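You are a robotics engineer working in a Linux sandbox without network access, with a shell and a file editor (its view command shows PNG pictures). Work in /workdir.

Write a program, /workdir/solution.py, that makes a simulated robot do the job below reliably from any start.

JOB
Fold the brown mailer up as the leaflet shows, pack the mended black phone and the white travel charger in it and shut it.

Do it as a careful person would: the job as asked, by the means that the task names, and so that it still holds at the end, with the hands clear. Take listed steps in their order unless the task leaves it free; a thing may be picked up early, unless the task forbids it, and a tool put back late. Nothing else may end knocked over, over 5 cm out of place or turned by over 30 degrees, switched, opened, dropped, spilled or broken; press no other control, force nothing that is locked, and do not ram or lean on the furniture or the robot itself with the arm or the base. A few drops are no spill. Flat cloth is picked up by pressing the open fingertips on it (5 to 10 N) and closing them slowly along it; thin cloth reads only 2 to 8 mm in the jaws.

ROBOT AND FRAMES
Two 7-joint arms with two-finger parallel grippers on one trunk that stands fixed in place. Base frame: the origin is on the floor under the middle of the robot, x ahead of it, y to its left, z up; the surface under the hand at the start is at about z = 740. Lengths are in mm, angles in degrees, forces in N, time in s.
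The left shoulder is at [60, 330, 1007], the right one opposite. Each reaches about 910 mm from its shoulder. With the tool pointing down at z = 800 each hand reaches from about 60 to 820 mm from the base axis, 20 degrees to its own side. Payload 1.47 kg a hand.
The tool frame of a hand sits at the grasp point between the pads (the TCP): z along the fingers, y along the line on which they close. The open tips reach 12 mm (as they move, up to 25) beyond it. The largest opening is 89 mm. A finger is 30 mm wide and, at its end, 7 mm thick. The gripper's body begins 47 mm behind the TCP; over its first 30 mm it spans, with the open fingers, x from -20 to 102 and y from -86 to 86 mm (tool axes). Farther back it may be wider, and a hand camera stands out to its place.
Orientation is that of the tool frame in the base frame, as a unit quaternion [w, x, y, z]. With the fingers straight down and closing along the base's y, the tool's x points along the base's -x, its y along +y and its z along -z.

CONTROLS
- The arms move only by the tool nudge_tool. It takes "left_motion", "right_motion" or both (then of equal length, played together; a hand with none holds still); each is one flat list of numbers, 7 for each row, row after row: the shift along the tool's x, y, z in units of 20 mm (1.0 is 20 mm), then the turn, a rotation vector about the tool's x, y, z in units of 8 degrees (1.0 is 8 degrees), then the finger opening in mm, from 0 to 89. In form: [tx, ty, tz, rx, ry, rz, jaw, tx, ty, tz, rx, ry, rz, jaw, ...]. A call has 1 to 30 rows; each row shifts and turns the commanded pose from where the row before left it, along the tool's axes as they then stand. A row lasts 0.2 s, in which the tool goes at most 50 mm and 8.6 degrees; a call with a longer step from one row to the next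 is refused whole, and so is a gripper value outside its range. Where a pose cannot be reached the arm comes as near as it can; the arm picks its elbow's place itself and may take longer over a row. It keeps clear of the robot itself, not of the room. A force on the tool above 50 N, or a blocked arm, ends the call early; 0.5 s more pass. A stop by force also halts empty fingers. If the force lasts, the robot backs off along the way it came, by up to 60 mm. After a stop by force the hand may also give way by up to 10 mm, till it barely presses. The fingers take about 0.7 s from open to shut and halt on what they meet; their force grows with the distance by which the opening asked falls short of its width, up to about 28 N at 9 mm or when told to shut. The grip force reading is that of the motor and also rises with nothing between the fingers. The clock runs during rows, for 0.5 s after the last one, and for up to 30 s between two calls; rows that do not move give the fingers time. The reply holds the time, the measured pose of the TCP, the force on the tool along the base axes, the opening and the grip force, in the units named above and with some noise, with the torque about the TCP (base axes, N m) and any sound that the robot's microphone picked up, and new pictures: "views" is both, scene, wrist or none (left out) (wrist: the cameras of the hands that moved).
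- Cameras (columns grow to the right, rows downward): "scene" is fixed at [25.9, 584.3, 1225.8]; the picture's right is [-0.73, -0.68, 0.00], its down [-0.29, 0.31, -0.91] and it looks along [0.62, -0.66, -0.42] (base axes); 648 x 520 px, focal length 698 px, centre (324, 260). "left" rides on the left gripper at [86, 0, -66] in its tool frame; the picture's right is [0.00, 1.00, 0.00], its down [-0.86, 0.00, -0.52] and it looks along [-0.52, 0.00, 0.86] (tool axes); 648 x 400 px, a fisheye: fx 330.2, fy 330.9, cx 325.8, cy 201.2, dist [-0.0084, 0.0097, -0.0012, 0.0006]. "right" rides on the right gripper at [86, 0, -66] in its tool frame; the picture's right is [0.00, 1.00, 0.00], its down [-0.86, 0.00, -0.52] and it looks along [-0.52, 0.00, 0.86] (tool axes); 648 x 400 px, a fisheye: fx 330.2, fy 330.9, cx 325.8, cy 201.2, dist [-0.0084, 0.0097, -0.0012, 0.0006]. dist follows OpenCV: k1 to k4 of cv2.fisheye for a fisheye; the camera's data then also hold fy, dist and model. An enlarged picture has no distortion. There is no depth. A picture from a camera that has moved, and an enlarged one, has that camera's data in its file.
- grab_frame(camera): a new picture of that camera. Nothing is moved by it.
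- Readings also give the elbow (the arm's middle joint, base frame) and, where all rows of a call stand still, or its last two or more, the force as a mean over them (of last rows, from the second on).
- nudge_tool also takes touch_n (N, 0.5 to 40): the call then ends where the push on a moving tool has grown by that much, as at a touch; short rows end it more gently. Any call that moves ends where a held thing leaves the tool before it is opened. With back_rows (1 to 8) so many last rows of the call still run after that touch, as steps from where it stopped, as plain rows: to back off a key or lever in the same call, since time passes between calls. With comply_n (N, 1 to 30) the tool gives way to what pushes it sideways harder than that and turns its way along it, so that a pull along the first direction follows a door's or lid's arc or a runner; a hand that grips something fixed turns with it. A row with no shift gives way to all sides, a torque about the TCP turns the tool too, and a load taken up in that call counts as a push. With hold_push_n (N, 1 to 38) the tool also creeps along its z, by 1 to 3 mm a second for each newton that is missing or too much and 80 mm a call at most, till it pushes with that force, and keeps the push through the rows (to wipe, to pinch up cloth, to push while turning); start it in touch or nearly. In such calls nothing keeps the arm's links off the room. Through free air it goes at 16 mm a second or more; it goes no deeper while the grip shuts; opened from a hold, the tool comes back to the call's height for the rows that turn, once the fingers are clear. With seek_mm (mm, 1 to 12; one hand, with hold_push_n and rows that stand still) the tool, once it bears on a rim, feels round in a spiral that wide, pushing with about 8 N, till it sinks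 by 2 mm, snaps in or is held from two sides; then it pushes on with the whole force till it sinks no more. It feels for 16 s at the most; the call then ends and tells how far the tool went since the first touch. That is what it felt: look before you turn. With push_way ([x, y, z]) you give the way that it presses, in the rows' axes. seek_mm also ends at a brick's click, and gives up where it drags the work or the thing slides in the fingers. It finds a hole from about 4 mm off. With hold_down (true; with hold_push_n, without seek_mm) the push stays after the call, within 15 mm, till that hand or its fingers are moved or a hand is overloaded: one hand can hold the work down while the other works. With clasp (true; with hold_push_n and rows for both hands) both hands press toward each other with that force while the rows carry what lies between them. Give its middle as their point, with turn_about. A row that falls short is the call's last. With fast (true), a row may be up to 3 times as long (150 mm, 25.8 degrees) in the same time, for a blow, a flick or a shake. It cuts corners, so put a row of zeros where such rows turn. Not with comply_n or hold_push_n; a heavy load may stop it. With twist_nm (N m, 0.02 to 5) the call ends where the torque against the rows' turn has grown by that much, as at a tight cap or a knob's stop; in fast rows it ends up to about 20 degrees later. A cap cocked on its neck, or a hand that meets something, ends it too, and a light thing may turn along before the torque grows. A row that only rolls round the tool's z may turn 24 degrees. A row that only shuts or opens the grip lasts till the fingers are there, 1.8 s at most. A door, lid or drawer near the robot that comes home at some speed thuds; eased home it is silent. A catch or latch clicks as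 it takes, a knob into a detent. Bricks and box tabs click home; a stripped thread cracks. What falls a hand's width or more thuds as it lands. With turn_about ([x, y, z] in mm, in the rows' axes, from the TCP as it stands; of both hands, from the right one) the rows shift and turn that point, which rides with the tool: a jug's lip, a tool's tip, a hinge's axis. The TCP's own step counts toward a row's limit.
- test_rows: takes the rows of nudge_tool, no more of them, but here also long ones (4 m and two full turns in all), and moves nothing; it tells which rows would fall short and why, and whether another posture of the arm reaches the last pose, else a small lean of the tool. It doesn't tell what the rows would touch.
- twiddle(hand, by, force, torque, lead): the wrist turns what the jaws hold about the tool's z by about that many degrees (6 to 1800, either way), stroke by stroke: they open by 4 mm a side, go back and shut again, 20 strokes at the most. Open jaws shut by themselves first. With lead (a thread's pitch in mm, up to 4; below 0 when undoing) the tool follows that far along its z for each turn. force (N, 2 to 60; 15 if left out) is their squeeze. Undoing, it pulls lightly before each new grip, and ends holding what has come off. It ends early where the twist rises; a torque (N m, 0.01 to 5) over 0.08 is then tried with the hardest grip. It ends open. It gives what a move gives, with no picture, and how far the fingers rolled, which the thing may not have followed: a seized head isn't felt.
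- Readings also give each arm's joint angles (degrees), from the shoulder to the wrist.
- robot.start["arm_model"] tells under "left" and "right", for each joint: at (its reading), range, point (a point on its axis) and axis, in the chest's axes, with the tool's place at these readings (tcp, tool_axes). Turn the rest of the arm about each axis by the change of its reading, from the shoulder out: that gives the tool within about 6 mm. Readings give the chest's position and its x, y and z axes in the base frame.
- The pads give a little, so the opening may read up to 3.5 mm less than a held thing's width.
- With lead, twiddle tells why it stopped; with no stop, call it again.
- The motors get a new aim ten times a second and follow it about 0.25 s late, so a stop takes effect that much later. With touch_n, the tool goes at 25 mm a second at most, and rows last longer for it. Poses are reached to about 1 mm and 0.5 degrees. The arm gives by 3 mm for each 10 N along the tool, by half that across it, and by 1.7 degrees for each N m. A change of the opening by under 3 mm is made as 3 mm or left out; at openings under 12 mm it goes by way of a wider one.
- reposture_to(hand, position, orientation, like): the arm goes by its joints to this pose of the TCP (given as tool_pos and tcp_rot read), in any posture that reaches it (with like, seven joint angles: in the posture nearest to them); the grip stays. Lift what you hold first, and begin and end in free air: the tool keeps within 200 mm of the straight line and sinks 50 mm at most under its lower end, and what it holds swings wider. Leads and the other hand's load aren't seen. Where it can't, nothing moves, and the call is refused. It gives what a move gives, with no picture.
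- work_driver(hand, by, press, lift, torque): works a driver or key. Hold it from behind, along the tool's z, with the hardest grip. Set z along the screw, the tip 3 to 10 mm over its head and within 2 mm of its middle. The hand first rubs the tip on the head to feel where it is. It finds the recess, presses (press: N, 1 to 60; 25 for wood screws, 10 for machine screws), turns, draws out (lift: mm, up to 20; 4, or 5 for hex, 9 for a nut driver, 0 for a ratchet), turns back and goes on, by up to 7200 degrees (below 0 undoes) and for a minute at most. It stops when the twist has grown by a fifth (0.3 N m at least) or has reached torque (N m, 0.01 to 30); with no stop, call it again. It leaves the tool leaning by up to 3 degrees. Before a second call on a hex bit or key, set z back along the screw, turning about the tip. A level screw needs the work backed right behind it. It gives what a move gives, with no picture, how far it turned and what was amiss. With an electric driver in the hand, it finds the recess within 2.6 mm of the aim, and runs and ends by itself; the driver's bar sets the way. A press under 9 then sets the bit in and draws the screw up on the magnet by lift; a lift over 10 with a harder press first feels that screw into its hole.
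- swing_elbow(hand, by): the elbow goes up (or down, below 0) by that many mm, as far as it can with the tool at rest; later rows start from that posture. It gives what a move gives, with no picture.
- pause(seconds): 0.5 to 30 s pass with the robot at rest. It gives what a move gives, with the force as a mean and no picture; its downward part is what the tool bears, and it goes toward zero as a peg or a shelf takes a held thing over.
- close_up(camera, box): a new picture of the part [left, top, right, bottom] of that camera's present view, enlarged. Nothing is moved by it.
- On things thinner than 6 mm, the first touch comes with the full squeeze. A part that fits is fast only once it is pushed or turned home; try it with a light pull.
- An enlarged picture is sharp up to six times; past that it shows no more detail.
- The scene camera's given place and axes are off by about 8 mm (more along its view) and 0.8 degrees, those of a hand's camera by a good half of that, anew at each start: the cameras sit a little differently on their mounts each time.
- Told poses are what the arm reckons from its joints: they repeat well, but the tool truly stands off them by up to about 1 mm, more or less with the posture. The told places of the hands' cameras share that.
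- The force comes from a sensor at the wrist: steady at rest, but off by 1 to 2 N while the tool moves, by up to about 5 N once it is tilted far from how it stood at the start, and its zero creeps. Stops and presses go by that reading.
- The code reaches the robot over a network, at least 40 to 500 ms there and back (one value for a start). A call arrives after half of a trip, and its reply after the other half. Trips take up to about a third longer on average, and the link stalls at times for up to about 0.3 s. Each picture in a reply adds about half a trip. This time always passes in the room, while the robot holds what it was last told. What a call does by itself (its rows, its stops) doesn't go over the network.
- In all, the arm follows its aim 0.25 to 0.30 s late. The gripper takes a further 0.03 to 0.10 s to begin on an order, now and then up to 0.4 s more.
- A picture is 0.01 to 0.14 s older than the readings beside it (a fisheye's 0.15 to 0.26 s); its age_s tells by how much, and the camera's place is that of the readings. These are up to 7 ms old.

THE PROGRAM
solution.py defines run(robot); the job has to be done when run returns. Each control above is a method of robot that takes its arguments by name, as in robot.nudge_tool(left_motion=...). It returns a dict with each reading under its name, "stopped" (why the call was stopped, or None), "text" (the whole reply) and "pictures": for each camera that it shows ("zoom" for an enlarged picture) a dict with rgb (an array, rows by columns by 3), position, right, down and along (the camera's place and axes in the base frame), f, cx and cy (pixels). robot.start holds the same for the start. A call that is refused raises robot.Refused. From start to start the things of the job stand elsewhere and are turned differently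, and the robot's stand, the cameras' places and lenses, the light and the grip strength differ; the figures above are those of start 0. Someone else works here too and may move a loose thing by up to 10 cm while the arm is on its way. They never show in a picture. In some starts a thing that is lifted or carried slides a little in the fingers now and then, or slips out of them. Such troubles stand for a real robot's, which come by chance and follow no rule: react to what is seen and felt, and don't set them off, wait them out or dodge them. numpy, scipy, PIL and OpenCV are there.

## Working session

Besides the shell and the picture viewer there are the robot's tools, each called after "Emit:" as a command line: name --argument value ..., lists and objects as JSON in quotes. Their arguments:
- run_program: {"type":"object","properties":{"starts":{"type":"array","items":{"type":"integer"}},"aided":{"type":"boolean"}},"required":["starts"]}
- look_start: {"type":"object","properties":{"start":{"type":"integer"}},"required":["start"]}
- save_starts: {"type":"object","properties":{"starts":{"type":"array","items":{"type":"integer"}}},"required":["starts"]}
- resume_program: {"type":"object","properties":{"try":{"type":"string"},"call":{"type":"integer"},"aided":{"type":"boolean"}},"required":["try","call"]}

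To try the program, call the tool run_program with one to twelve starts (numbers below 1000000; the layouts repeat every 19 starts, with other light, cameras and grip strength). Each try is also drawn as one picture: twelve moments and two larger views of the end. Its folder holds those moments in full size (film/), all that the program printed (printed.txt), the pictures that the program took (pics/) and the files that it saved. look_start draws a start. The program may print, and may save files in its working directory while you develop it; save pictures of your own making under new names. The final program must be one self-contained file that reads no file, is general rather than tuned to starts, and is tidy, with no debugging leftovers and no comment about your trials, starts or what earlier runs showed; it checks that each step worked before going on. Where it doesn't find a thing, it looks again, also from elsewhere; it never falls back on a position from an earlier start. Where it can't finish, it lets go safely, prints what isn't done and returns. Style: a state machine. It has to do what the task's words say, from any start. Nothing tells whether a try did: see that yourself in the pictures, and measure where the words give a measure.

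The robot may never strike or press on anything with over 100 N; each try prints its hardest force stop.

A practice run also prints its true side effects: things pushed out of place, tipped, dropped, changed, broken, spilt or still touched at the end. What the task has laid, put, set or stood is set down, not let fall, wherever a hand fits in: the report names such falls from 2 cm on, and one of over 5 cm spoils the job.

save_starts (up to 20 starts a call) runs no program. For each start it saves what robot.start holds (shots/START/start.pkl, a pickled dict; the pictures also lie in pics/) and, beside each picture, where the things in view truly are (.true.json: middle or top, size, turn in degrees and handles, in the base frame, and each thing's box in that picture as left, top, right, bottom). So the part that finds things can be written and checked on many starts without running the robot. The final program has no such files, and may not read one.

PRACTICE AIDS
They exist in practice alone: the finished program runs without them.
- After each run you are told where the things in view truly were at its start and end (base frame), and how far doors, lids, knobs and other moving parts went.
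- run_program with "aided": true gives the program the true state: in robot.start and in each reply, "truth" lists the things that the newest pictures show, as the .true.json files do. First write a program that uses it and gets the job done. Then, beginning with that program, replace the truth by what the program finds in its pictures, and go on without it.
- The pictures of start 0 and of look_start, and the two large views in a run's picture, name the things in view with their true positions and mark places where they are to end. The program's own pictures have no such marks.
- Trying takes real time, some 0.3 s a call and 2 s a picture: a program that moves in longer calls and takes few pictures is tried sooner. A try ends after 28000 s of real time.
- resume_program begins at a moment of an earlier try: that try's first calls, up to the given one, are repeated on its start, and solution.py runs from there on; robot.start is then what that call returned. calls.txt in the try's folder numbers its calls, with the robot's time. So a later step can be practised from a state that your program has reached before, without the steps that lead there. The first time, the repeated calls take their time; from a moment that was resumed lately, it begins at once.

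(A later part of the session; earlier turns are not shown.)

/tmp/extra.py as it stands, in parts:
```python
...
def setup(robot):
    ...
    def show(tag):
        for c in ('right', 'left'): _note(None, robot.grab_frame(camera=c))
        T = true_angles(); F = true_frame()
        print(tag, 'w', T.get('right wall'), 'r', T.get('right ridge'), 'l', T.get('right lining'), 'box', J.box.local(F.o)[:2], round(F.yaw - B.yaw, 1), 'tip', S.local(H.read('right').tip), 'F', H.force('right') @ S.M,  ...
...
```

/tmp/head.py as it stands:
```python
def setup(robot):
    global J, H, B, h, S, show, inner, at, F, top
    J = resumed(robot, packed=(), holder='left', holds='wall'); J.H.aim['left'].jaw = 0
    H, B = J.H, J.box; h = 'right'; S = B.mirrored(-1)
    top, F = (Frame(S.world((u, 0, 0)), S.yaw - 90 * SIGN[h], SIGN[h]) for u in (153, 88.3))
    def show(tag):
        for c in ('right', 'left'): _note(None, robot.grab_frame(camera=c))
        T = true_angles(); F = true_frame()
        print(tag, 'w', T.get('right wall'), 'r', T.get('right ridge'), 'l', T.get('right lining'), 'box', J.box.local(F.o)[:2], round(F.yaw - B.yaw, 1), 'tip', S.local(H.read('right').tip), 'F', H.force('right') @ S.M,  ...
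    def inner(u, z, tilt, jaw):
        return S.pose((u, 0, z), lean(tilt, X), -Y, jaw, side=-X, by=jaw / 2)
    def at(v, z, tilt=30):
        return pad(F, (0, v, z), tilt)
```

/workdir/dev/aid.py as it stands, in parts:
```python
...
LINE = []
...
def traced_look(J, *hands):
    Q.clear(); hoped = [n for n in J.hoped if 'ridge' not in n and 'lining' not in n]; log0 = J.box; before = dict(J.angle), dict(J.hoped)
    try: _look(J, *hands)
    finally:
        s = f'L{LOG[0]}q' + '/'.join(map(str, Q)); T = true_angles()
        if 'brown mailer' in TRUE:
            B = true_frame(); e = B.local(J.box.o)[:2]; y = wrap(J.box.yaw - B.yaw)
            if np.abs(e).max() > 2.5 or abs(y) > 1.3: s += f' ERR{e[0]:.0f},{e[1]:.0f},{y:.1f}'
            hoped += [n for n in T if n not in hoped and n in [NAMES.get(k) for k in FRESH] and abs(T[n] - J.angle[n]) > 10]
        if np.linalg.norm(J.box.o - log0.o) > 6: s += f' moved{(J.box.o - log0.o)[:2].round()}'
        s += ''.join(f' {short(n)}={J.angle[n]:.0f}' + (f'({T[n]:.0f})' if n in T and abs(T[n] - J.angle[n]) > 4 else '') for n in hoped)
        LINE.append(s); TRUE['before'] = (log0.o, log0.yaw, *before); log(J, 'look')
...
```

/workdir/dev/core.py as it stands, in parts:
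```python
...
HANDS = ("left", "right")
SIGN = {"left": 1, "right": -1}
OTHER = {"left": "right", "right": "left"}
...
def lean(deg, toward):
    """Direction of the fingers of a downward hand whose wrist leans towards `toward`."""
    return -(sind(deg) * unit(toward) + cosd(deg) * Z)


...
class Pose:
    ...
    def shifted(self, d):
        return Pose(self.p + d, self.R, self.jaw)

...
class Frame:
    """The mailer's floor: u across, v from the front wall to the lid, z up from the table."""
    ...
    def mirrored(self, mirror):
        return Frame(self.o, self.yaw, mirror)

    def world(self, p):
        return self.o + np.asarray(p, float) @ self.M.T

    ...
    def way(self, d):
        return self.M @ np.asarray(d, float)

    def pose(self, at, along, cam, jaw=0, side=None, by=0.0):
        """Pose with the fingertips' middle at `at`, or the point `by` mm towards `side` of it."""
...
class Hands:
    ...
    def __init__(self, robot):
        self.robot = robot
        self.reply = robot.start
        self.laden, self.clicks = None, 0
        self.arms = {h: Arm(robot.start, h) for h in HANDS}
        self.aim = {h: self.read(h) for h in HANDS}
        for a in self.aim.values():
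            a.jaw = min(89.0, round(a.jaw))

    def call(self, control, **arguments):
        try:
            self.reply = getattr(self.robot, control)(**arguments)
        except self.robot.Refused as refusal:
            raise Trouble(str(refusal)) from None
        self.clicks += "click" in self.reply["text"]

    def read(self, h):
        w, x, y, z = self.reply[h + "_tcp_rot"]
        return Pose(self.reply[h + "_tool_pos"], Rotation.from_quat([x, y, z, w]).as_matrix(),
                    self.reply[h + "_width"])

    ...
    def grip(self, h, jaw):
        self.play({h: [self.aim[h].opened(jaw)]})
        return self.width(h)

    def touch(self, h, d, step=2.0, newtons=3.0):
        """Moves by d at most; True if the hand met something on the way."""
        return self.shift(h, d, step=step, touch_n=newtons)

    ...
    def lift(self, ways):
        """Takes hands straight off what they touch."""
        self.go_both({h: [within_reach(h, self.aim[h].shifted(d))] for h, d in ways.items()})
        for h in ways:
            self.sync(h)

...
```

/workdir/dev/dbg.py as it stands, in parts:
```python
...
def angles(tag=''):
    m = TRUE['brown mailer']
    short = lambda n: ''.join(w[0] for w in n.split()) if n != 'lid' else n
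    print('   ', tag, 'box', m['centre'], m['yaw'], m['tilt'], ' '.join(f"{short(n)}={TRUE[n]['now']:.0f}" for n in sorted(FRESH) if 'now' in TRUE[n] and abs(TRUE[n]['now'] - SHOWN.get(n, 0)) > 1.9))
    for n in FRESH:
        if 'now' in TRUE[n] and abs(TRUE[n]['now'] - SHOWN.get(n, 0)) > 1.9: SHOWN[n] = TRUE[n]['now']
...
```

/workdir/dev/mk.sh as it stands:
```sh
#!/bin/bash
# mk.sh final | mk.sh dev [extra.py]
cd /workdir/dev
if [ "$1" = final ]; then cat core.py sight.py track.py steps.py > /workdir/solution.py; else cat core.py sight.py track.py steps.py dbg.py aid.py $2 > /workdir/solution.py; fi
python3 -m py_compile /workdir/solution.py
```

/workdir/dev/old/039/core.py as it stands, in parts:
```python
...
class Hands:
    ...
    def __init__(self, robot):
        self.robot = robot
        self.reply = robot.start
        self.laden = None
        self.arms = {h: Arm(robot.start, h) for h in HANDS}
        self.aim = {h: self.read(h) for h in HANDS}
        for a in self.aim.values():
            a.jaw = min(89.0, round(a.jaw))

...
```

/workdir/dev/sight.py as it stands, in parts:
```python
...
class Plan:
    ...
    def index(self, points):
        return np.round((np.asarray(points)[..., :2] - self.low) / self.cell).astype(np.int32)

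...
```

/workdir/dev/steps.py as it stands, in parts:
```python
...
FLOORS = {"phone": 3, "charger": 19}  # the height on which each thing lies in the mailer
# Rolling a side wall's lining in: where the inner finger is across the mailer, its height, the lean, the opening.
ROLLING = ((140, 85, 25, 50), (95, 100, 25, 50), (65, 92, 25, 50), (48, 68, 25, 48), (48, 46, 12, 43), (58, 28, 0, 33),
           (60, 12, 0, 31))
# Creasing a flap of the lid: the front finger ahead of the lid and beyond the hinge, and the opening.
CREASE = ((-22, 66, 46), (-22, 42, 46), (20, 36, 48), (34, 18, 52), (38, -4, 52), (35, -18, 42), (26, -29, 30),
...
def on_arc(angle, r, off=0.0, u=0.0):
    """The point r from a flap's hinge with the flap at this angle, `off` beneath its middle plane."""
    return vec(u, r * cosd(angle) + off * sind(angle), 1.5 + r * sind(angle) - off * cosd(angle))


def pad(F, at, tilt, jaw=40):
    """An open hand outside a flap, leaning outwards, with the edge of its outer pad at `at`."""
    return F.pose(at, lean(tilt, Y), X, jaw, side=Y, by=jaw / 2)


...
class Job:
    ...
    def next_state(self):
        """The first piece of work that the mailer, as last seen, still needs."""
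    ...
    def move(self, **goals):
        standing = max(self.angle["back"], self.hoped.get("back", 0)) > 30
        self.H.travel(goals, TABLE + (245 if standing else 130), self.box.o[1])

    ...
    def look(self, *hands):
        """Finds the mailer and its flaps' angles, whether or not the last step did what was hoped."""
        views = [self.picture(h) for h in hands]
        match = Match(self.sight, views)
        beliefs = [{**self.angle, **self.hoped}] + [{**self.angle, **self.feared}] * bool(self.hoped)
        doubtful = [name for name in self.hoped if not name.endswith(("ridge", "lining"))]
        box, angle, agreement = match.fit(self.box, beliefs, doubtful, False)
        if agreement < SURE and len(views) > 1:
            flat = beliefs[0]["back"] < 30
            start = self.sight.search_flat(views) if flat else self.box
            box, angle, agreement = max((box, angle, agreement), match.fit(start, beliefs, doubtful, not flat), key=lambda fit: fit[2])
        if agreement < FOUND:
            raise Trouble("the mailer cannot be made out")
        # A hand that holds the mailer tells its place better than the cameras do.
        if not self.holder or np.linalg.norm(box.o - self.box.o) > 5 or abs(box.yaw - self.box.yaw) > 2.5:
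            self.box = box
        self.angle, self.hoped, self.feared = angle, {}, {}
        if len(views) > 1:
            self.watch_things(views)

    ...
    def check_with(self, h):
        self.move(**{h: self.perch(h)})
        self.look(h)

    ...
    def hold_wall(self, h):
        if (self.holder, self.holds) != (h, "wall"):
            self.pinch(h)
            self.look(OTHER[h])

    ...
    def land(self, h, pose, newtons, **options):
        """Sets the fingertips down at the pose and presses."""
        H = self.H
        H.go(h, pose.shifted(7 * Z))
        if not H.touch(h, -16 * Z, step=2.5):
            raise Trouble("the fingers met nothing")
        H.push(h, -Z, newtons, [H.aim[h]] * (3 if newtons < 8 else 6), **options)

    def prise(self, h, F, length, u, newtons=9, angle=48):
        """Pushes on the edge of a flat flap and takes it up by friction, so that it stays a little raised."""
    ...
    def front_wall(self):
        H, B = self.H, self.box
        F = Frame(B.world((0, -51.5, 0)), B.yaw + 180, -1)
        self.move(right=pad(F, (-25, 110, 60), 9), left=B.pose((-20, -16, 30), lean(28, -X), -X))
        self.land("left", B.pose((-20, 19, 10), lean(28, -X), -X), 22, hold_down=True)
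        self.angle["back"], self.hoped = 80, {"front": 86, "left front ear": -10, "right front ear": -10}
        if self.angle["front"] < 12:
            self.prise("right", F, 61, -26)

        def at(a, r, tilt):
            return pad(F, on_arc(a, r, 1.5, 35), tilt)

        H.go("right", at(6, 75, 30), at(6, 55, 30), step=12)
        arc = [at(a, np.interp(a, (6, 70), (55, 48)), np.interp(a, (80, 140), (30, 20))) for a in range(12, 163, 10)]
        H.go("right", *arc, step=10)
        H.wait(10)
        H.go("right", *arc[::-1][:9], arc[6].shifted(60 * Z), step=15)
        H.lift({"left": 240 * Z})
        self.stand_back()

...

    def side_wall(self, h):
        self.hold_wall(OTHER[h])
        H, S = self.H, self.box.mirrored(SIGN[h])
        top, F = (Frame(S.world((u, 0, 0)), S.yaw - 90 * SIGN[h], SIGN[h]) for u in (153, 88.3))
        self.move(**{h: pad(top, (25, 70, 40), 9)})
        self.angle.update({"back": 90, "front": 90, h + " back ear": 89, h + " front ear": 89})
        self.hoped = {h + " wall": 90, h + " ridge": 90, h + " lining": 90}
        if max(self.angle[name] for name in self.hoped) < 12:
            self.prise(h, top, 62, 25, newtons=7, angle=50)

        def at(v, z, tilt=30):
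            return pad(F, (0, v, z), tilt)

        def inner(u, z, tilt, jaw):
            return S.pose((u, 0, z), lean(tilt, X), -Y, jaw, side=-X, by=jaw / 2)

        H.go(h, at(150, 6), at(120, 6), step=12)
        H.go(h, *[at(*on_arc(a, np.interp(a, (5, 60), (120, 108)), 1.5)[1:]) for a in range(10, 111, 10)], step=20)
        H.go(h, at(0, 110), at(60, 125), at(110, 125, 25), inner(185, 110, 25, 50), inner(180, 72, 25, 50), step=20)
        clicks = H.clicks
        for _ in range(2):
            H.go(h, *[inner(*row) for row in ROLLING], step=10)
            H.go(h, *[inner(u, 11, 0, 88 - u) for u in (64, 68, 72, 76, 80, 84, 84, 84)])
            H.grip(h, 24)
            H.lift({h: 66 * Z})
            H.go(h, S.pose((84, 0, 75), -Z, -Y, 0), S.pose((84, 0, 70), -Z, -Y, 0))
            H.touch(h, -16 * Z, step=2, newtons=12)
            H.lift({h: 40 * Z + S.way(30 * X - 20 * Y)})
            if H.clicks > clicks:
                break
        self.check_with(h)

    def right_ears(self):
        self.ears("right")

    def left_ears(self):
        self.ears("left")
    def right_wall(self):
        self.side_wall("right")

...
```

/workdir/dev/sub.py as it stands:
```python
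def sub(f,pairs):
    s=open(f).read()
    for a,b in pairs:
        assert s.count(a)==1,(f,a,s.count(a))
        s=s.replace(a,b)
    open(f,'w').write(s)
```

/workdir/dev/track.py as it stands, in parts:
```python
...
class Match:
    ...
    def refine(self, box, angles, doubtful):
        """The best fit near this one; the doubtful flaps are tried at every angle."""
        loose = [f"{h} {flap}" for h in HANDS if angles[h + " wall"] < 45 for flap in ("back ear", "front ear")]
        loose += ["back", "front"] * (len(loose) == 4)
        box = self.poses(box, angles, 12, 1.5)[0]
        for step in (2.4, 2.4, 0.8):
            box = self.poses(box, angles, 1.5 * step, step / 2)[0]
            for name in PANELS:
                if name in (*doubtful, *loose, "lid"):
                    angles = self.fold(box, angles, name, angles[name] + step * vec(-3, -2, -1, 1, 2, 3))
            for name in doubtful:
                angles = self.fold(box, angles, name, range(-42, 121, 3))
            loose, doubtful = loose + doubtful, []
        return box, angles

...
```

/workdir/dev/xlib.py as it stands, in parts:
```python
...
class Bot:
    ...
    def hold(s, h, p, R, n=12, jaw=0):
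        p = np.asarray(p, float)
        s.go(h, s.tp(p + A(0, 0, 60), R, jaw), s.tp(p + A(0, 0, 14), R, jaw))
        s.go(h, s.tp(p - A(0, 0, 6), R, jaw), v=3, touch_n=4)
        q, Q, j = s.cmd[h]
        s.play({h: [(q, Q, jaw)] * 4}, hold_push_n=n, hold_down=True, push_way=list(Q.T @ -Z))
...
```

```bash
cd /workdir/dev && python3 - <<'EOF'
from sub import sub
s=open('steps.py').read()
a=s.index('    def side_wall(self, h):'); b=s.index('    def right_ears(self):')
s=s[:a]+'''    def side_wall(self, h):
        """Stands a side wall up, creases its ridge so that this gives before the lining does, and rolls the lining in."""
        self.hold_wall(OTHER[h])
        H, S = self.H, self.box.mirrored(SIGN[h])
        top, F = (Frame(S.world((u, 0, 0)), S.yaw - 90 * SIGN[h], SIGN[h]) for u in (153, 88.3))

        def at(v, z, tilt=30):
            return pad(F, (0, v, z), tilt)

        def inner(u, z, tilt, jaw):
            return S.pose((u, 0, z), lean(tilt, X), -Y, jaw, side=-X, by=jaw / 2)

        flaps = [f"{h} {flap}" for flap in ("wall", "ridge", "lining")]
        wall, ridge, lining = (self.angle[flap] for flap in flaps)
        self.move(**{h: pad(top, (25, 70, 40), 9) if wall < 25 else inner(215, 110, 35, 0)})
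        self.angle.update({"back": 90, "front": 90, h + " back ear": 89, h + " front ear": 89})
        self.hoped = dict.fromkeys(flaps, 90)
        if wall + ridge + lining < 12:
            self.prise(h, top, 62, 25, newtons=7, angle=50)
        if wall < 25:
            H.go(h, at(150, 6), at(120, 6), step=12)
            H.go(h, *[at(*on_arc(a, np.interp(a, (5, 60), (120, 108)), 1.5)[1:]) for a in range(10, 111, 10)], step=20)
            H.go(h, at(0, 110), at(60, 128), at(140, 128), inner(215, 125, 35, 0), step=20)
        if ridge + lining < 65:
            H.go(h, *[inner(u, z, 35, 0) for u, z in ((215, 55), *RIDGE, *RIDGE[::-1])], step=12)
        H.go(h, inner(*ROLLING[0]))
        H.go(h, *[inner(*row) for row in ROLLING], step=10)
        H.go(h, *[inner(u, 11, 0, 88 - u) for u in (64, 68, 72, 76, 80, 84, 84, 84)])
        H.grip(h, 24)
        H.lift({h: 66 * Z})
        H.go(h, S.pose((84, 0, 75), -Z, -Y, 0), S.pose((84, 0, 70), -Z, -Y, 0))
        H.touch(h, -16 * Z, step=2, newtons=12)
        H.lift({h: 40 * Z + S.way(30 * X - 20 * Y)})
        self.check_with(h)

'''+s[b:]
open('steps.py','w').write(s)
sub('steps.py',[('''# Rolling a side wall's lining in: where the inner finger is across the mailer, its height, the lean, the opening.
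ROLLING = ((140, 85, 25, 50), (95, 100, 25, 50), (65, 92, 25, 50), (48, 68, 25, 48), (48, 46, 12, 43), (58, 28, 0, 33),
           (60, 12, 0, 31))
''','''# Creasing a side wall's ridge: where the shut fingers are across the mailer, and their height.
RIDGE = ((160, 60), (115, 82), (93, 88), (82, 88), (72, 83), (65, 74))
# Rolling its lining in: the same for the inner finger, then the lean and the opening.
ROLLING = ((175, 80, 45, 55), (110, 88, 45, 55), (65, 88, 45, 55), (52, 84, 42, 54), (46, 68, 25, 49), (48, 46, 12, 43),
           (58, 28, 0, 33), (60, 12, 0, 31))
'''),
('''        doubtful = [name for name in self.hoped if not name.endswith(("ridge", "lining"))]
''','''        doubtful = list(self.hoped)
'''),
('''        self.move(right=pad(F, (-25, 110, 60), 9), left=B.pose((-20, -16, 30), lean(28, -X), -X))
        self.land("left", B.pose((-20, 19, 10), lean(28, -X), -X), 22, hold_down=True)
''','''        hold = B.pose((-20, 19, 10), lean(28, -X), -X)
        self.move(right=pad(F, (-25, 110, 60), 9), left=hold.shifted(B.way((0, -35, 95))))
        H.go("left", hold.shifted(85 * Z))
        self.land("left", hold, 22, hold_down=True)
''')])
sub('track.py',[('''        loose += ["back", "front"] * (len(loose) == 4)
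''','''        loose += ["back", "front"] * (len(loose) == 4)
        hidden = [f"{h} {flap}" for h in HANDS if angles[h + " wall"] > 70 for flap in ("ridge", "lining")]
        doubtful = [name for name in doubtful if name not in hidden]
''')])
sub('core.py',[('''        self.laden, self.clicks = None, 0
''','''        self.laden = None
'''),('''        self.clicks += "click" in self.reply["text"]
''','')])
sub('aid.py',[("hoped = [n for n in J.hoped if 'ridge' not in n and 'lining' not in n]","hoped = [n for n in J.hoped if 'ridge' not in n and 'lining' not in n]")])
EOF
cat > /tmp/x3.py <<'EOF'
def run(robot):
    setup(robot); H.aim[h].jaw = 40
    J.prise = lambda *a, **k: None; move = J.move; J.move = lambda **k: setattr(J, 'move', move)
    go = H.go
    def traced(hh, *a, **k):
        if len(a) == 13:
            go(hh, *a[:7], **k); show('ridge'); a = a[7:]
        r = go(hh, *a, **k); show('go'); return r
    H.go = traced
    J.right_wall()
EOF
cat /tmp/res.py /tmp/head.py /tmp/x3.py > /tmp/extra.py; ./mk.sh dev /tmp/extra.py
```

```text
(no output)
```

Emit:
resume_program --try "050_start22" --call 290 --aided true

```text
start 22: the program ran to its end; ended at 629 s after 35 calls; force stops 0; side effects: parcel front is still touched; picture: runs/055_start22/film.png
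truly, at the start (base frame, mm): brown mailer middle [461.0, 10.0, 741.0], turned -76.0 degrees; mended black phone middle [552.0, -265.0, 748.0], turned -81.0 degrees; brown mailer inside top [465.0, 11.0, 743.0], turned -76.0 degrees; white travel charger middle [516.0, 263.0, 751.0], turned -153.0 degrees; brown mailer right front ear middle [408.0, -113.0, 741.0], turned to -0.0 degrees (shut 90.0, open 0.0); brown mailer right inner wall middle [505.0, -170.0, 741.0], turned to -0.0 degrees (shut 90.0, open 0.0); brown mailer left inner wall middle [417.0, 191.0, 741.0], turned to -0.0 degrees (shut 90.0, open 0.0); brown mailer right wall top middle [497.0, -138.0, 741.0], turned to -0.0 degrees (shut 90.0, open 0.0); brown mailer left wall top middle [425.0, 159.0, 741.0], turned to -0.0 degrees (shut 90.0, open 0.0); brown mailer right outer wall middle [489.0, -105.0, 741.0], turned to -0.0 degrees (shut 90.0, open 0.0); brown mailer left outer wall middle [433.0, 126.0, 741.0], turned to -0.0 degrees (shut 90.0, open 0.0); brown mailer left back ear middle [514.0, 134.0, 741.0], turned to 0.0 degrees (shut 90.0, open 0.0); brown mailer left lid wing middle [595.0, 145.0, 741.0], turned to 0.0 degrees (shut 90.0, open 0.0); brown mailer left front ear middle [357.0, 96.0, 741.0], turned to -0.0 degrees (shut 90.0, open 0.0); brown mailer right back ear middle [564.0, -75.0, 741.0], turned to 0.0 degrees (shut 90.0, open 0.0); brown mailer front wall middle [381.0, -9.0, 741.0], turned to 0.0 degrees (shut 90.0, open 0.0)
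truly, at the end (base frame, mm): brown mailer middle [461.0, 30.0, 742.0], turned 90.0 degrees; mended black phone middle [573.0, -306.0, 748.0], turned -80.0 degrees; brown mailer inside top [457.0, 30.0, 743.0], turned 90.0 degrees; white travel charger middle [516.0, 371.0, 751.0], turned -153.0 degrees; brown mailer front wall middle [513.0, 30.0, 772.0], turned to 90.2 degrees (shut 90.0, open 0.0); brown mailer right front ear middle [489.0, 115.0, 771.0], turned to 89.4 degrees (shut 90.0, open 0.0); brown mailer right inner wall middle [461.0, 111.0, 773.0], turned to 85.4 degrees (shut 90.0, open 0.0); brown mailer right wall top middle [460.0, 115.0, 803.0], turned to 93.9 degrees (shut 90.0, open 0.0); brown mailer left inner wall middle [462.0, -52.0, 773.0], turned to 90.8 degrees (shut 90.0, open 0.0); brown mailer right outer wall middle [460.0, 118.0, 772.0], turned to 89.6 degrees (shut 90.0, open 0.0); brown mailer left wall top middle [462.0, -55.0, 803.0], turned to 88.5 degrees (shut 90.0, open 0.0); brown mailer back wall middle [409.0, 29.0, 772.0], turned to 89.3 degrees (shut 90.0, open 0.0); brown mailer left outer wall middle [462.0, -59.0, 772.0], turned to 89.5 degrees (shut 90.0, open 0.0); brown mailer left back ear middle [433.0, -56.0, 771.0], turned to 89.4 degrees (shut 90.0, open 0.0); brown mailer lid middle [399.0, 29.0, 852.0], turned to -10.9 degrees (shut 90.0, open 0.0); brown mailer right lid wing middle [398.0, 129.0, 852.0], turned to 0.5 degrees (shut 90.0, open 0.0)
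truly, parts that move: brown mailer right front ear turns from 90 (shut) to 0 (open) degrees: -0 at the start, -0 to 89.4 on the way, 89.4 at the end; brown mailer right inner wall turns from 90 (shut) to 0 (open) degrees: -0 at the start, -0 to 85.4 on the way, 85.4 at the end; brown mailer left inner wall turns from 90 (shut) to 0 (open) degrees: -0 at the start, -0 to 110 on the way, 90.8 at the end; brown mailer right wall top turns from 90 (shut) to 0 (open) degrees: -0 at the start, -0 to 94 on the way, 93.9 at the end; brown mailer left wall top turns from 90 (shut) to 0 (open) degrees: -0 at the start, -0.7 to 99.1 on the way, 88.5 at the end; brown mailer right outer wall turns from 90 (shut) to 0 (open) degrees: -0 at the start, -0 to 89.6 on the way, 89.6 at the end; brown mailer left outer wall turns from 90 (shut) to 0 (open) degrees: -0 at the start, -0 to 90.4 on the way, 89.5 at the end; brown mailer left back ear turns from 90 (shut) to 0 (open) degrees: 0 at the start, 0 to 90.1 on the way, 89.4 at the end
go w 0.1 r 0.4 l 15.5 box [ 1.4 -1. ] -0.2 tip [191.5  -1.   16.6] F [ 1.5 -0.6  0.8] 40.1
go w 0.1 r 10.9 l 35.4 box [ 0.9 -0.4] -0.2 tip [ 35.4  -0.9 115.2] F [ 1.3 -0.5  1.7] 40.1
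go w 42.9 r 1.3 l 17.4 box [ 0.8 -1. ] -0.2 tip [215.4  -0.7 125.7] F [ 0.5 -0.7  0.6] 0.0
ridge w 90.4 r 31.3 l 38.4 box [ 2.2 -1.2] -0.3 tip [65.3 -1.7 76.2] F [ 3.4 -0.9  4.1] 0.0
go w 47.6 r 13.1 l 18.4 box [ 0.8 -1. ] -0.2 tip [160.4  -0.5  60.5] F [ 0.8 -0.7  0.5] 0.0
go w 47.6 r 13.1 l 18.3 box [ 0.8 -1. ] 0.3 tip [193.9  -0.5  60.4] F [ 0.8 -1.   0.3] 55.2
go w 90.3 r 99.1 l 56.7 box [ 0.8 -0.4] -0.3 tip [74.  -0.1 12.3] F [-0.3 -0.7  2.1] 30.7
go w 90.0 r 70.1 l 110.0 box [ 1.4 -0.6] -0.2 tip [84.  -0.3 12.4] F [0.7 0.2 3.9] 9.1
go w 89.7 r 76.9 l 102.2 box [ 1. -1.] -0.2 tip [83.4 -0.1 69.7] F [ 0.3 -0.3  0.5] 0.0
   >> heard: click
go w 89.5 r 88.6 l 90.8 box [ 1. -1.] 0.3 tip [82.9 -0.6 63.6] F [0.6 0.6 1.9] 0.0
585 right_wall: L0q15 rw=90
```

```bash
cd /workdir/dev && python3 - <<'EOF'
from sub import sub
sub('steps.py',[("(72, 83), (65, 74))","(72, 83), (65, 74), (62, 66))")])
EOF
cat > /tmp/x3.py <<'EOF'
def run(robot):
    setup(robot); J.holder = J.holds = None; H.aim['left'].jaw = H.aim['right'].jaw = 14
    J.hoped = dict.fromkeys(('right wall', 'right ridge', 'right lining'), 90)
    J.look(*HANDS); print(LINE, J.angle, J.next_state()); LINE.clear()
    go = H.go
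    def traced(hh, *a, **k):
        global S
        S = J.box.mirrored(-1)
        if hh == 'right' and len(a) == 8 and a[0].jaw == 55:
            for p in a[:7]: go(hh, p, **k); show('roll')
            a = a[7:]
        r = go(hh, *a, **k)
        if hh == 'right': show('go')
        return r
    H.go = traced
    J.right_wall(); print(J.angle, J.next_state())
EOF
cat /tmp/res.py /tmp/head.py /tmp/x3.py > /tmp/extra.py; ./mk.sh dev /tmp/extra.py
```

```text
(no output)
```

Emit:
resume_program --try "050_start22" --call 307 --aided true

```text
start 22: the program ran to its end; ended at 684 s after 56 calls; force stops 1, the hardest at 53 N; side effects: parcel front is still touched; picture: runs/056_start22/film.png
truly, at the start (base frame, mm): brown mailer middle [461.0, 10.0, 741.0], turned -76.0 degrees; mended black phone middle [552.0, -265.0, 748.0], turned -81.0 degrees; brown mailer inside top [465.0, 11.0, 743.0], turned -76.0 degrees; white travel charger middle [516.0, 263.0, 751.0], turned -153.0 degrees; brown mailer right front ear middle [408.0, -113.0, 741.0], turned to -0.0 degrees (shut 90.0, open 0.0); brown mailer right inner wall middle [505.0, -170.0, 741.0], turned to -0.0 degrees (shut 90.0, open 0.0); brown mailer left inner wall middle [417.0, 191.0, 741.0], turned to -0.0 degrees (shut 90.0, open 0.0); brown mailer right wall top middle [497.0, -138.0, 741.0], turned to -0.0 degrees (shut 90.0, open 0.0); brown mailer left wall top middle [425.0, 159.0, 741.0], turned to -0.0 degrees (shut 90.0, open 0.0); brown mailer right outer wall middle [489.0, -105.0, 741.0], turned to -0.0 degrees (shut 90.0, open 0.0); brown mailer left outer wall middle [433.0, 126.0, 741.0], turned to -0.0 degrees (shut 90.0, open 0.0); brown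 mailer left back ear middle [514.0, 134.0, 741.0], turned to 0.0 degrees (shut 90.0, open 0.0); brown mailer left lid wing middle [595.0, 145.0, 741.0], turned to 0.0 degrees (shut 90.0, open 0.0); brown mailer left front ear middle [357.0, 96.0, 741.0], turned to -0.0 degrees (shut 90.0, open 0.0); brown mailer right back ear middle [564.0, -75.0, 741.0], turned to 0.0 degrees (shut 90.0, open 0.0); brown mailer front wall middle [381.0, -9.0, 741.0], turned to 0.0 degrees (shut 90.0, open 0.0)
truly, at the end (base frame, mm): brown mailer middle [465.0, 33.0, 742.0], turned 91.0 degrees; mended black phone middle [573.0, -306.0, 748.0], turned -80.0 degrees; brown mailer inside top [461.0, 33.0, 743.0], turned 91.0 degrees; white travel charger middle [516.0, 371.0, 751.0], turned -153.0 degrees; brown mailer front wall middle [517.0, 33.0, 772.0], turned to 90.1 degrees (shut 90.0, open 0.0); brown mailer right front ear middle [493.0, 118.0, 771.0], turned to 89.4 degrees (shut 90.0, open 0.0); brown mailer right inner wall middle [464.0, 114.0, 772.0], turned to 85.6 degrees (shut 90.0, open 0.0); brown mailer left front ear middle [495.0, -52.0, 771.0], turned to 88.9 degrees (shut 90.0, open 0.0); brown mailer right wall top middle [464.0, 118.0, 802.0], turned to 93.7 degrees (shut 90.0, open 0.0); brown mailer right outer wall middle [464.0, 121.0, 772.0], turned to 89.6 degrees (shut 90.0, open 0.0); brown mailer back wall middle [413.0, 32.0, 772.0], turned to 89.5 degrees (shut 90.0, open 0.0); brown mailer left inner wall middle [466.0, -70.0, 809.0], turned to 72.4 degrees (shut 90.0, open 0.0); brown mailer left back ear middle [437.0, -54.0, 771.0], turned to 85.7 degrees (shut 90.0, open 0.0); brown mailer left outer wall middle [466.0, -75.0, 765.0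], turned to 50.0 degrees (shut 90.0, open 0.0); brown mailer lid middle [403.0, 32.0, 852.0], turned to -10.9 degrees (shut 90.0, open 0.0); brown mailer left wall top middle [467.0, -95.0, 792.0], turned to 29.2 degrees (shut 90.0, open 0.0)
truly, parts that move: brown mailer right front ear turns from 90 (shut) to 0 (open) degrees: -0 at the start, -0 to 89.4 on the way, 89.4 at the end; brown mailer right inner wall turns from 90 (shut) to 0 (open) degrees: -0 at the start, -0 to 85.6 on the way, 85.6 at the end; brown mailer left inner wall turns from 90 (shut) to 0 (open) degrees: -0 at the start, -0 to 136.2 on the way, 72.4 at the end; brown mailer right wall top turns from 90 (shut) to 0 (open) degrees: -0 at the start, -0 to 94 on the way, 93.7 at the end; brown mailer left wall top turns from 90 (shut) to 0 (open) degrees: -0 at the start, -0.7 to 58.2 on the way, 29.2 at the end; brown mailer right outer wall turns from 90 (shut) to 0 (open) degrees: -0 at the start, -0 to 89.6 on the way, 89.6 at the end; brown mailer left outer wall turns from 90 (shut) to 0 (open) degrees: -0 at the start, -0 to 90.5 on the way, 50 at the end; brown mailer left back ear turns from 90 (shut) to 0 (open) degrees: 0 at the start, 0 to 110.2 on the way, 85.7 at the end
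['L0q12 rw=43 rr=89(26) rl=0(71)'] {'base': 0.0, 'back': 90.0, 'front': 90.0, 'lid': np.float64(-14.4), 'tuck': 27.0, 'left back ear': 89.0, 'left front ear': 89.0, 'left wing': 0.0, 'left wall': 90.0, 'left ridge': 90.0, 'left lining': 90.0, 'right back ear': np.float64(84.80000000000001), 'right front ear': np.float64(86.4), 'right wing': 0.0, 'right wall': np.float64(42.6), 'right ridge': np.float64(89.4), 'right lining': 0.0} right_wall
go w 44.7 r 25.8 l 70.6 box [-0.2 -0.1] 0.3 tip [194.3  -0.3  60.6] F [ 0.9 -0.7  0.1] 55.2
roll w 44.7 r 25.8 l 70.6 box [-0.2 -0.1] 0.3 tip [194.3  -0.3  60.8] F [ 1.  -0.8  0.6] 55.2
roll w 44.7 r 25.8 l 70.6 box [-0.2 -0.1] 0.3 tip [128.3  -0.7  69.1] F [ 0.8 -1.   0.3] 55.2
roll w 73.7 r 25.8 l 70.6 box [-0.  -0.1] 0.3 tip [83.6 -0.4 68.7] F [ 1.8 -0.9  0.5] 55.7
roll w 86.3 r 25.8 l 70.6 box [0.  0.1] 0.2 tip [70.8 -0.7 66.4] F [ 2.1 -1.  -0.4] 55.7
roll w 89.6 r 25.8 l 70.6 box [0.2 0.1] 0.2 tip [67.7 -0.4 57.6] F [ 2.  -0.7 -0.3] 48.7
roll w 90.3 r 32.4 l 87.2 box [0.  0.1] -0.3 tip [68.3 -0.8 42.6] F [ 2.2 -0.4  1.6] 43.2
roll w 89.2 r 38.6 l 107.1 box [0.  0.1] 0.2 tip [73.5 -0.4 28.6] F [1.3 0.8 1.7] 33.1
go w 89.6 r 41.3 l 115.1 box [0.  0.3] 0.2 tip [74.7 -0.7 13. ] F [ 2.1 -0.1  2.8] 30.7
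go w 90.5 r 58.2 l 121.3 box [0.  0.1] 0.2 tip [85.4 -0.7 10.9] F [ 0.7 -0.7  1.6] 9.1
go w 51.0 r 31.1 l 83.2 box [-0.2 -0.1] 0.3 tip [83.7 -0.2 69.5] F [ 0.7 -0.6  0.5] 0.0
go w 50.4 r 32.5 l 88.3 box [-0.  -0.1] 0.3 tip [83.3  0.  63.5] F [1.3 0.1 2.2] 0.0
627 right_wall: L1q9 rr=89(26) rl=0(71) | L2q12 rr=89(26) rl=0(71) | L3q14 rw=47 rr=92(29) rl=0(72)
{'base': 0.0, 'back': 90, 'front': 90, 'lid': np.float64(-14.4), 'tuck': 27.0, 'left back ear': 89.0, 'left front ear': 89.0, 'left wing': 0.0, 'left wall': 90.0, 'left ridge': 90.0, 'left lining': 90.0, 'right back ear': 89, 'right front ear': np.float64(81.8), 'right wing': 0.0, 'right wall': np.float64(47.4), 'right ridge': np.float64(91.80000000000001), 'right lining': 0.0} right_wall
```

```bash
cd /workdir/dev && cat > /tmp/x3.py <<'EOF'
def run(robot):
    setup(robot); H.aim[h] = inner(180, 72, 25, 50)
    H.go(h, inner(140, 85, 25, 50), inner(95, 100, 25, 50), step=10); show('damage')
    H.go(h, inner(140, 90, 25, 50), inner(200, 80, 25, 50), step=10); show('rest')
    J.angle.update({'right wall': 45, 'right lining': 30})
    go = H.go
    def traced(hh, *a, **k):
        if len(a) == 15:
            go(hh, *a[:6], **k); show('ridge'); go(hh, *a[6:8], **k); show('ridge'); a = a[8:]
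        r = go(hh, *a, **k); show('go'); return r
    H.go = traced
    J.right_wall()
EOF
cat /tmp/res.py /tmp/head.py /tmp/x3.py > /tmp/extra.py; ./mk.sh dev /tmp/extra.py
```

```text
(no output)
```

Emit:
resume_program --try "050_start22" --call 293 --aided true

```text
start 22: the program ran to its end; ended at 639 s after 36 calls; force stops 0; side effects: parcel front is still touched; picture: runs/057_start22/film.png
truly, at the start (base frame, mm): brown mailer middle [461.0, 10.0, 741.0], turned -76.0 degrees; mended black phone middle [552.0, -265.0, 748.0], turned -81.0 degrees; brown mailer inside top [465.0, 11.0, 743.0], turned -76.0 degrees; white travel charger middle [516.0, 263.0, 751.0], turned -153.0 degrees; brown mailer right front ear middle [408.0, -113.0, 741.0], turned to -0.0 degrees (shut 90.0, open 0.0); brown mailer right inner wall middle [505.0, -170.0, 741.0], turned to -0.0 degrees (shut 90.0, open 0.0); brown mailer left inner wall middle [417.0, 191.0, 741.0], turned to -0.0 degrees (shut 90.0, open 0.0); brown mailer right wall top middle [497.0, -138.0, 741.0], turned to -0.0 degrees (shut 90.0, open 0.0); brown mailer left wall top middle [425.0, 159.0, 741.0], turned to -0.0 degrees (shut 90.0, open 0.0); brown mailer right outer wall middle [489.0, -105.0, 741.0], turned to -0.0 degrees (shut 90.0, open 0.0); brown mailer left outer wall middle [433.0, 126.0, 741.0], turned to -0.0 degrees (shut 90.0, open 0.0); brown mailer left back ear middle [514.0, 134.0, 741.0], turned to 0.0 degrees (shut 90.0, open 0.0); brown mailer left lid wing middle [595.0, 145.0, 741.0], turned to 0.0 degrees (shut 90.0, open 0.0); brown mailer left front ear middle [357.0, 96.0, 741.0], turned to -0.0 degrees (shut 90.0, open 0.0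); brown mailer right back ear middle [564.0, -75.0, 741.0], turned to 0.0 degrees (shut 90.0, open 0.0); brown mailer front wall middle [381.0, -9.0, 741.0], turned to 0.0 degrees (shut 90.0, open 0.0)
truly, at the end (base frame, mm): brown mailer middle [461.0, 30.0, 742.0], turned 90.0 degrees; mended black phone middle [573.0, -306.0, 748.0], turned -80.0 degrees; brown mailer inside top [457.0, 30.0, 743.0], turned 90.0 degrees; white travel charger middle [516.0, 371.0, 751.0], turned -153.0 degrees; brown mailer front wall middle [513.0, 30.0, 772.0], turned to 90.2 degrees (shut 90.0, open 0.0); brown mailer right front ear middle [489.0, 115.0, 771.0], turned to 89.4 degrees (shut 90.0, open 0.0); brown mailer right inner wall middle [460.0, 111.0, 772.0], turned to 85.5 degrees (shut 90.0, open 0.0); brown mailer right wall top middle [460.0, 115.0, 802.0], turned to 93.8 degrees (shut 90.0, open 0.0); brown mailer left inner wall middle [462.0, -52.0, 773.0], turned to 91.3 degrees (shut 90.0, open 0.0); brown mailer right outer wall middle [460.0, 118.0, 772.0], turned to 89.6 degrees (shut 90.0, open 0.0); brown mailer left wall top middle [462.0, -56.0, 803.0], turned to 88.0 degrees (shut 90.0, open 0.0); brown mailer back wall middle [409.0, 29.0, 772.0], turned to 89.3 degrees (shut 90.0, open 0.0); brown mailer left outer wall middle [462.0, -59.0, 772.0], turned to 89.5 degrees (shut 90.0, open 0.0); brown mailer left back ear middle [433.0, -56.0, 771.0], turned to 89.4 degrees (shut 90.0, open 0.0); brown mailer lid middle [399.0, 29.0, 851.0], turned to -10.9 degrees (shut 90.0, open 0.0); brown mailer right lid wing middle [398.0, 129.0, 852.0], turned to 0.5 degrees (shut 90.0, open 0.0)
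truly, parts that move: brown mailer right front ear turns from 90 (shut) to 0 (open) degrees: -0 at the start, -0 to 89.4 on the way, 89.4 at the end; brown mailer right inner wall turns from 90 (shut) to 0 (open) degrees: -0 at the start, -0 to 85.5 on the way, 85.5 at the end; brown mailer left inner wall turns from 90 (shut) to 0 (open) degrees: -0 at the start, -0 to 109 on the way, 91.3 at the end; brown mailer right wall top turns from 90 (shut) to 0 (open) degrees: -0 at the start, -0 to 94 on the way, 93.8 at the end; brown mailer left wall top turns from 90 (shut) to 0 (open) degrees: -0 at the start, -0.7 to 95.4 on the way, 88 at the end; brown mailer right outer wall turns from 90 (shut) to 0 (open) degrees: -0 at the start, -0 to 89.6 on the way, 89.6 at the end; brown mailer left outer wall turns from 90 (shut) to 0 (open) degrees: -0 at the start, -0 to 90.4 on the way, 89.5 at the end; brown mailer left back ear turns from 90 (shut) to 0 (open) degrees: 0 at the start, 0 to 90.1 on the way, 89.4 at the end
damage w 74.8 r 4.4 l 34.7 box [ 1.2 -0.6] -0.2 tip [118.4  -0.6  89.2] F [ 1.4 -0.9  0.4] 49.9
rest w 74.8 r 1.4 l 26.2 box [ 0.9 -0.9] -0.1 tip [223.3  -0.3  69.6] F [ 0.3 -0.7  0.4] 49.9
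ridge w 90.4 r 7.8 l 40.1 box [ 1.6 -1.2] -0.3 tip [72.9 -0.9 82.4] F [ 2.4 -0.8  1. ] 0.0
ridge w 90.4 r 45.5 l 52.0 box [ 1.6 -1.2] -0.3 tip [62.4 -1.3 68.7] F [ 2.4 -0.2  6.4] 0.0
go w 48.7 r 21.1 l 26.8 box [ 0.8 -1. ] -0.2 tip [160.7  -0.3  59.4] F [ 0.8 -0.8  0.6] 0.0
go w 48.7 r 21.1 l 26.8 box [ 0.8 -1. ] -0.2 tip [194.6  -0.2  60. ] F [ 0.6 -0.8  0.6] 55.2
go w 89.0 r 95.4 l 63.2 box [ 0.6 -1. ] 0.3 tip [75.6 -0.2 11.1] F [-1.  -0.4  0.2] 30.0
go w 89.9 r 71.1 l 109.0 box [-0.2 -0.6] 0.3 tip [85.6 -0.2 11.6] F [-1.8  0.5  2.3] 9.1
go w 89.7 r 76.8 l 102.3 box [ 1. -1.] -0.2 tip [83.9  0.3 69.5] F [ 0.8 -0.3  0.4] 0.0
   >> heard: click
go w 89.5 r 88.0 l 91.3 box [ 0.8 -1. ] -0.2 tip [83.4 -0.2 63.5] F [ 0.7 -0.3  1. ] 0.0
601 right_wall: L0q15 rw=90
```

```bash
cd /workdir/dev && python3 - <<'EOF'
from sub import sub
sub('steps.py',[("RIDGE = ((160, 60), (115, 82), (93, 88), (82, 88), (72, 83), (65, 74), (62, 66))","RIDGE = ((160, 60), (115, 80), (93, 84), (82, 83), (73, 79), (67, 72), (64, 66))")])
EOF
./mk.sh dev && mkdir -p old/058 && cp core.py sight.py track.py steps.py old/058/ && python3 mock.py 2>&1 | tail -5
```

```text
14 402 drags 3 turn_blank l 13 [685.  12. 860.] | turn_blank r 7 [633.  82. 870.] | place_box l 5 [ 497. -119.  985.] | shut_lid r 25 [502.  30. 819.]
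15 349 drags 0 turn_blank l 7 [747. 165. 860.] | turn_blank r 20 [603.  98. 870.] | place_box l 13 [ 480. -124.  985.]
16 349 drags 0 turn_blank r 20 [603.  98. 870.] | place_box l 13 [ 480. -124.  985.]
17 402 drags 2 turn_blank l 16 [700.  52. 860.] | turn_blank r 7 [633.  82. 870.] | place_box l 5 [ 497. -119.  985.] | shut_lid r 25 [502.  30. 819.]
18 299 drags 0 place_box l 17 [ 474. -124.  985.]
```

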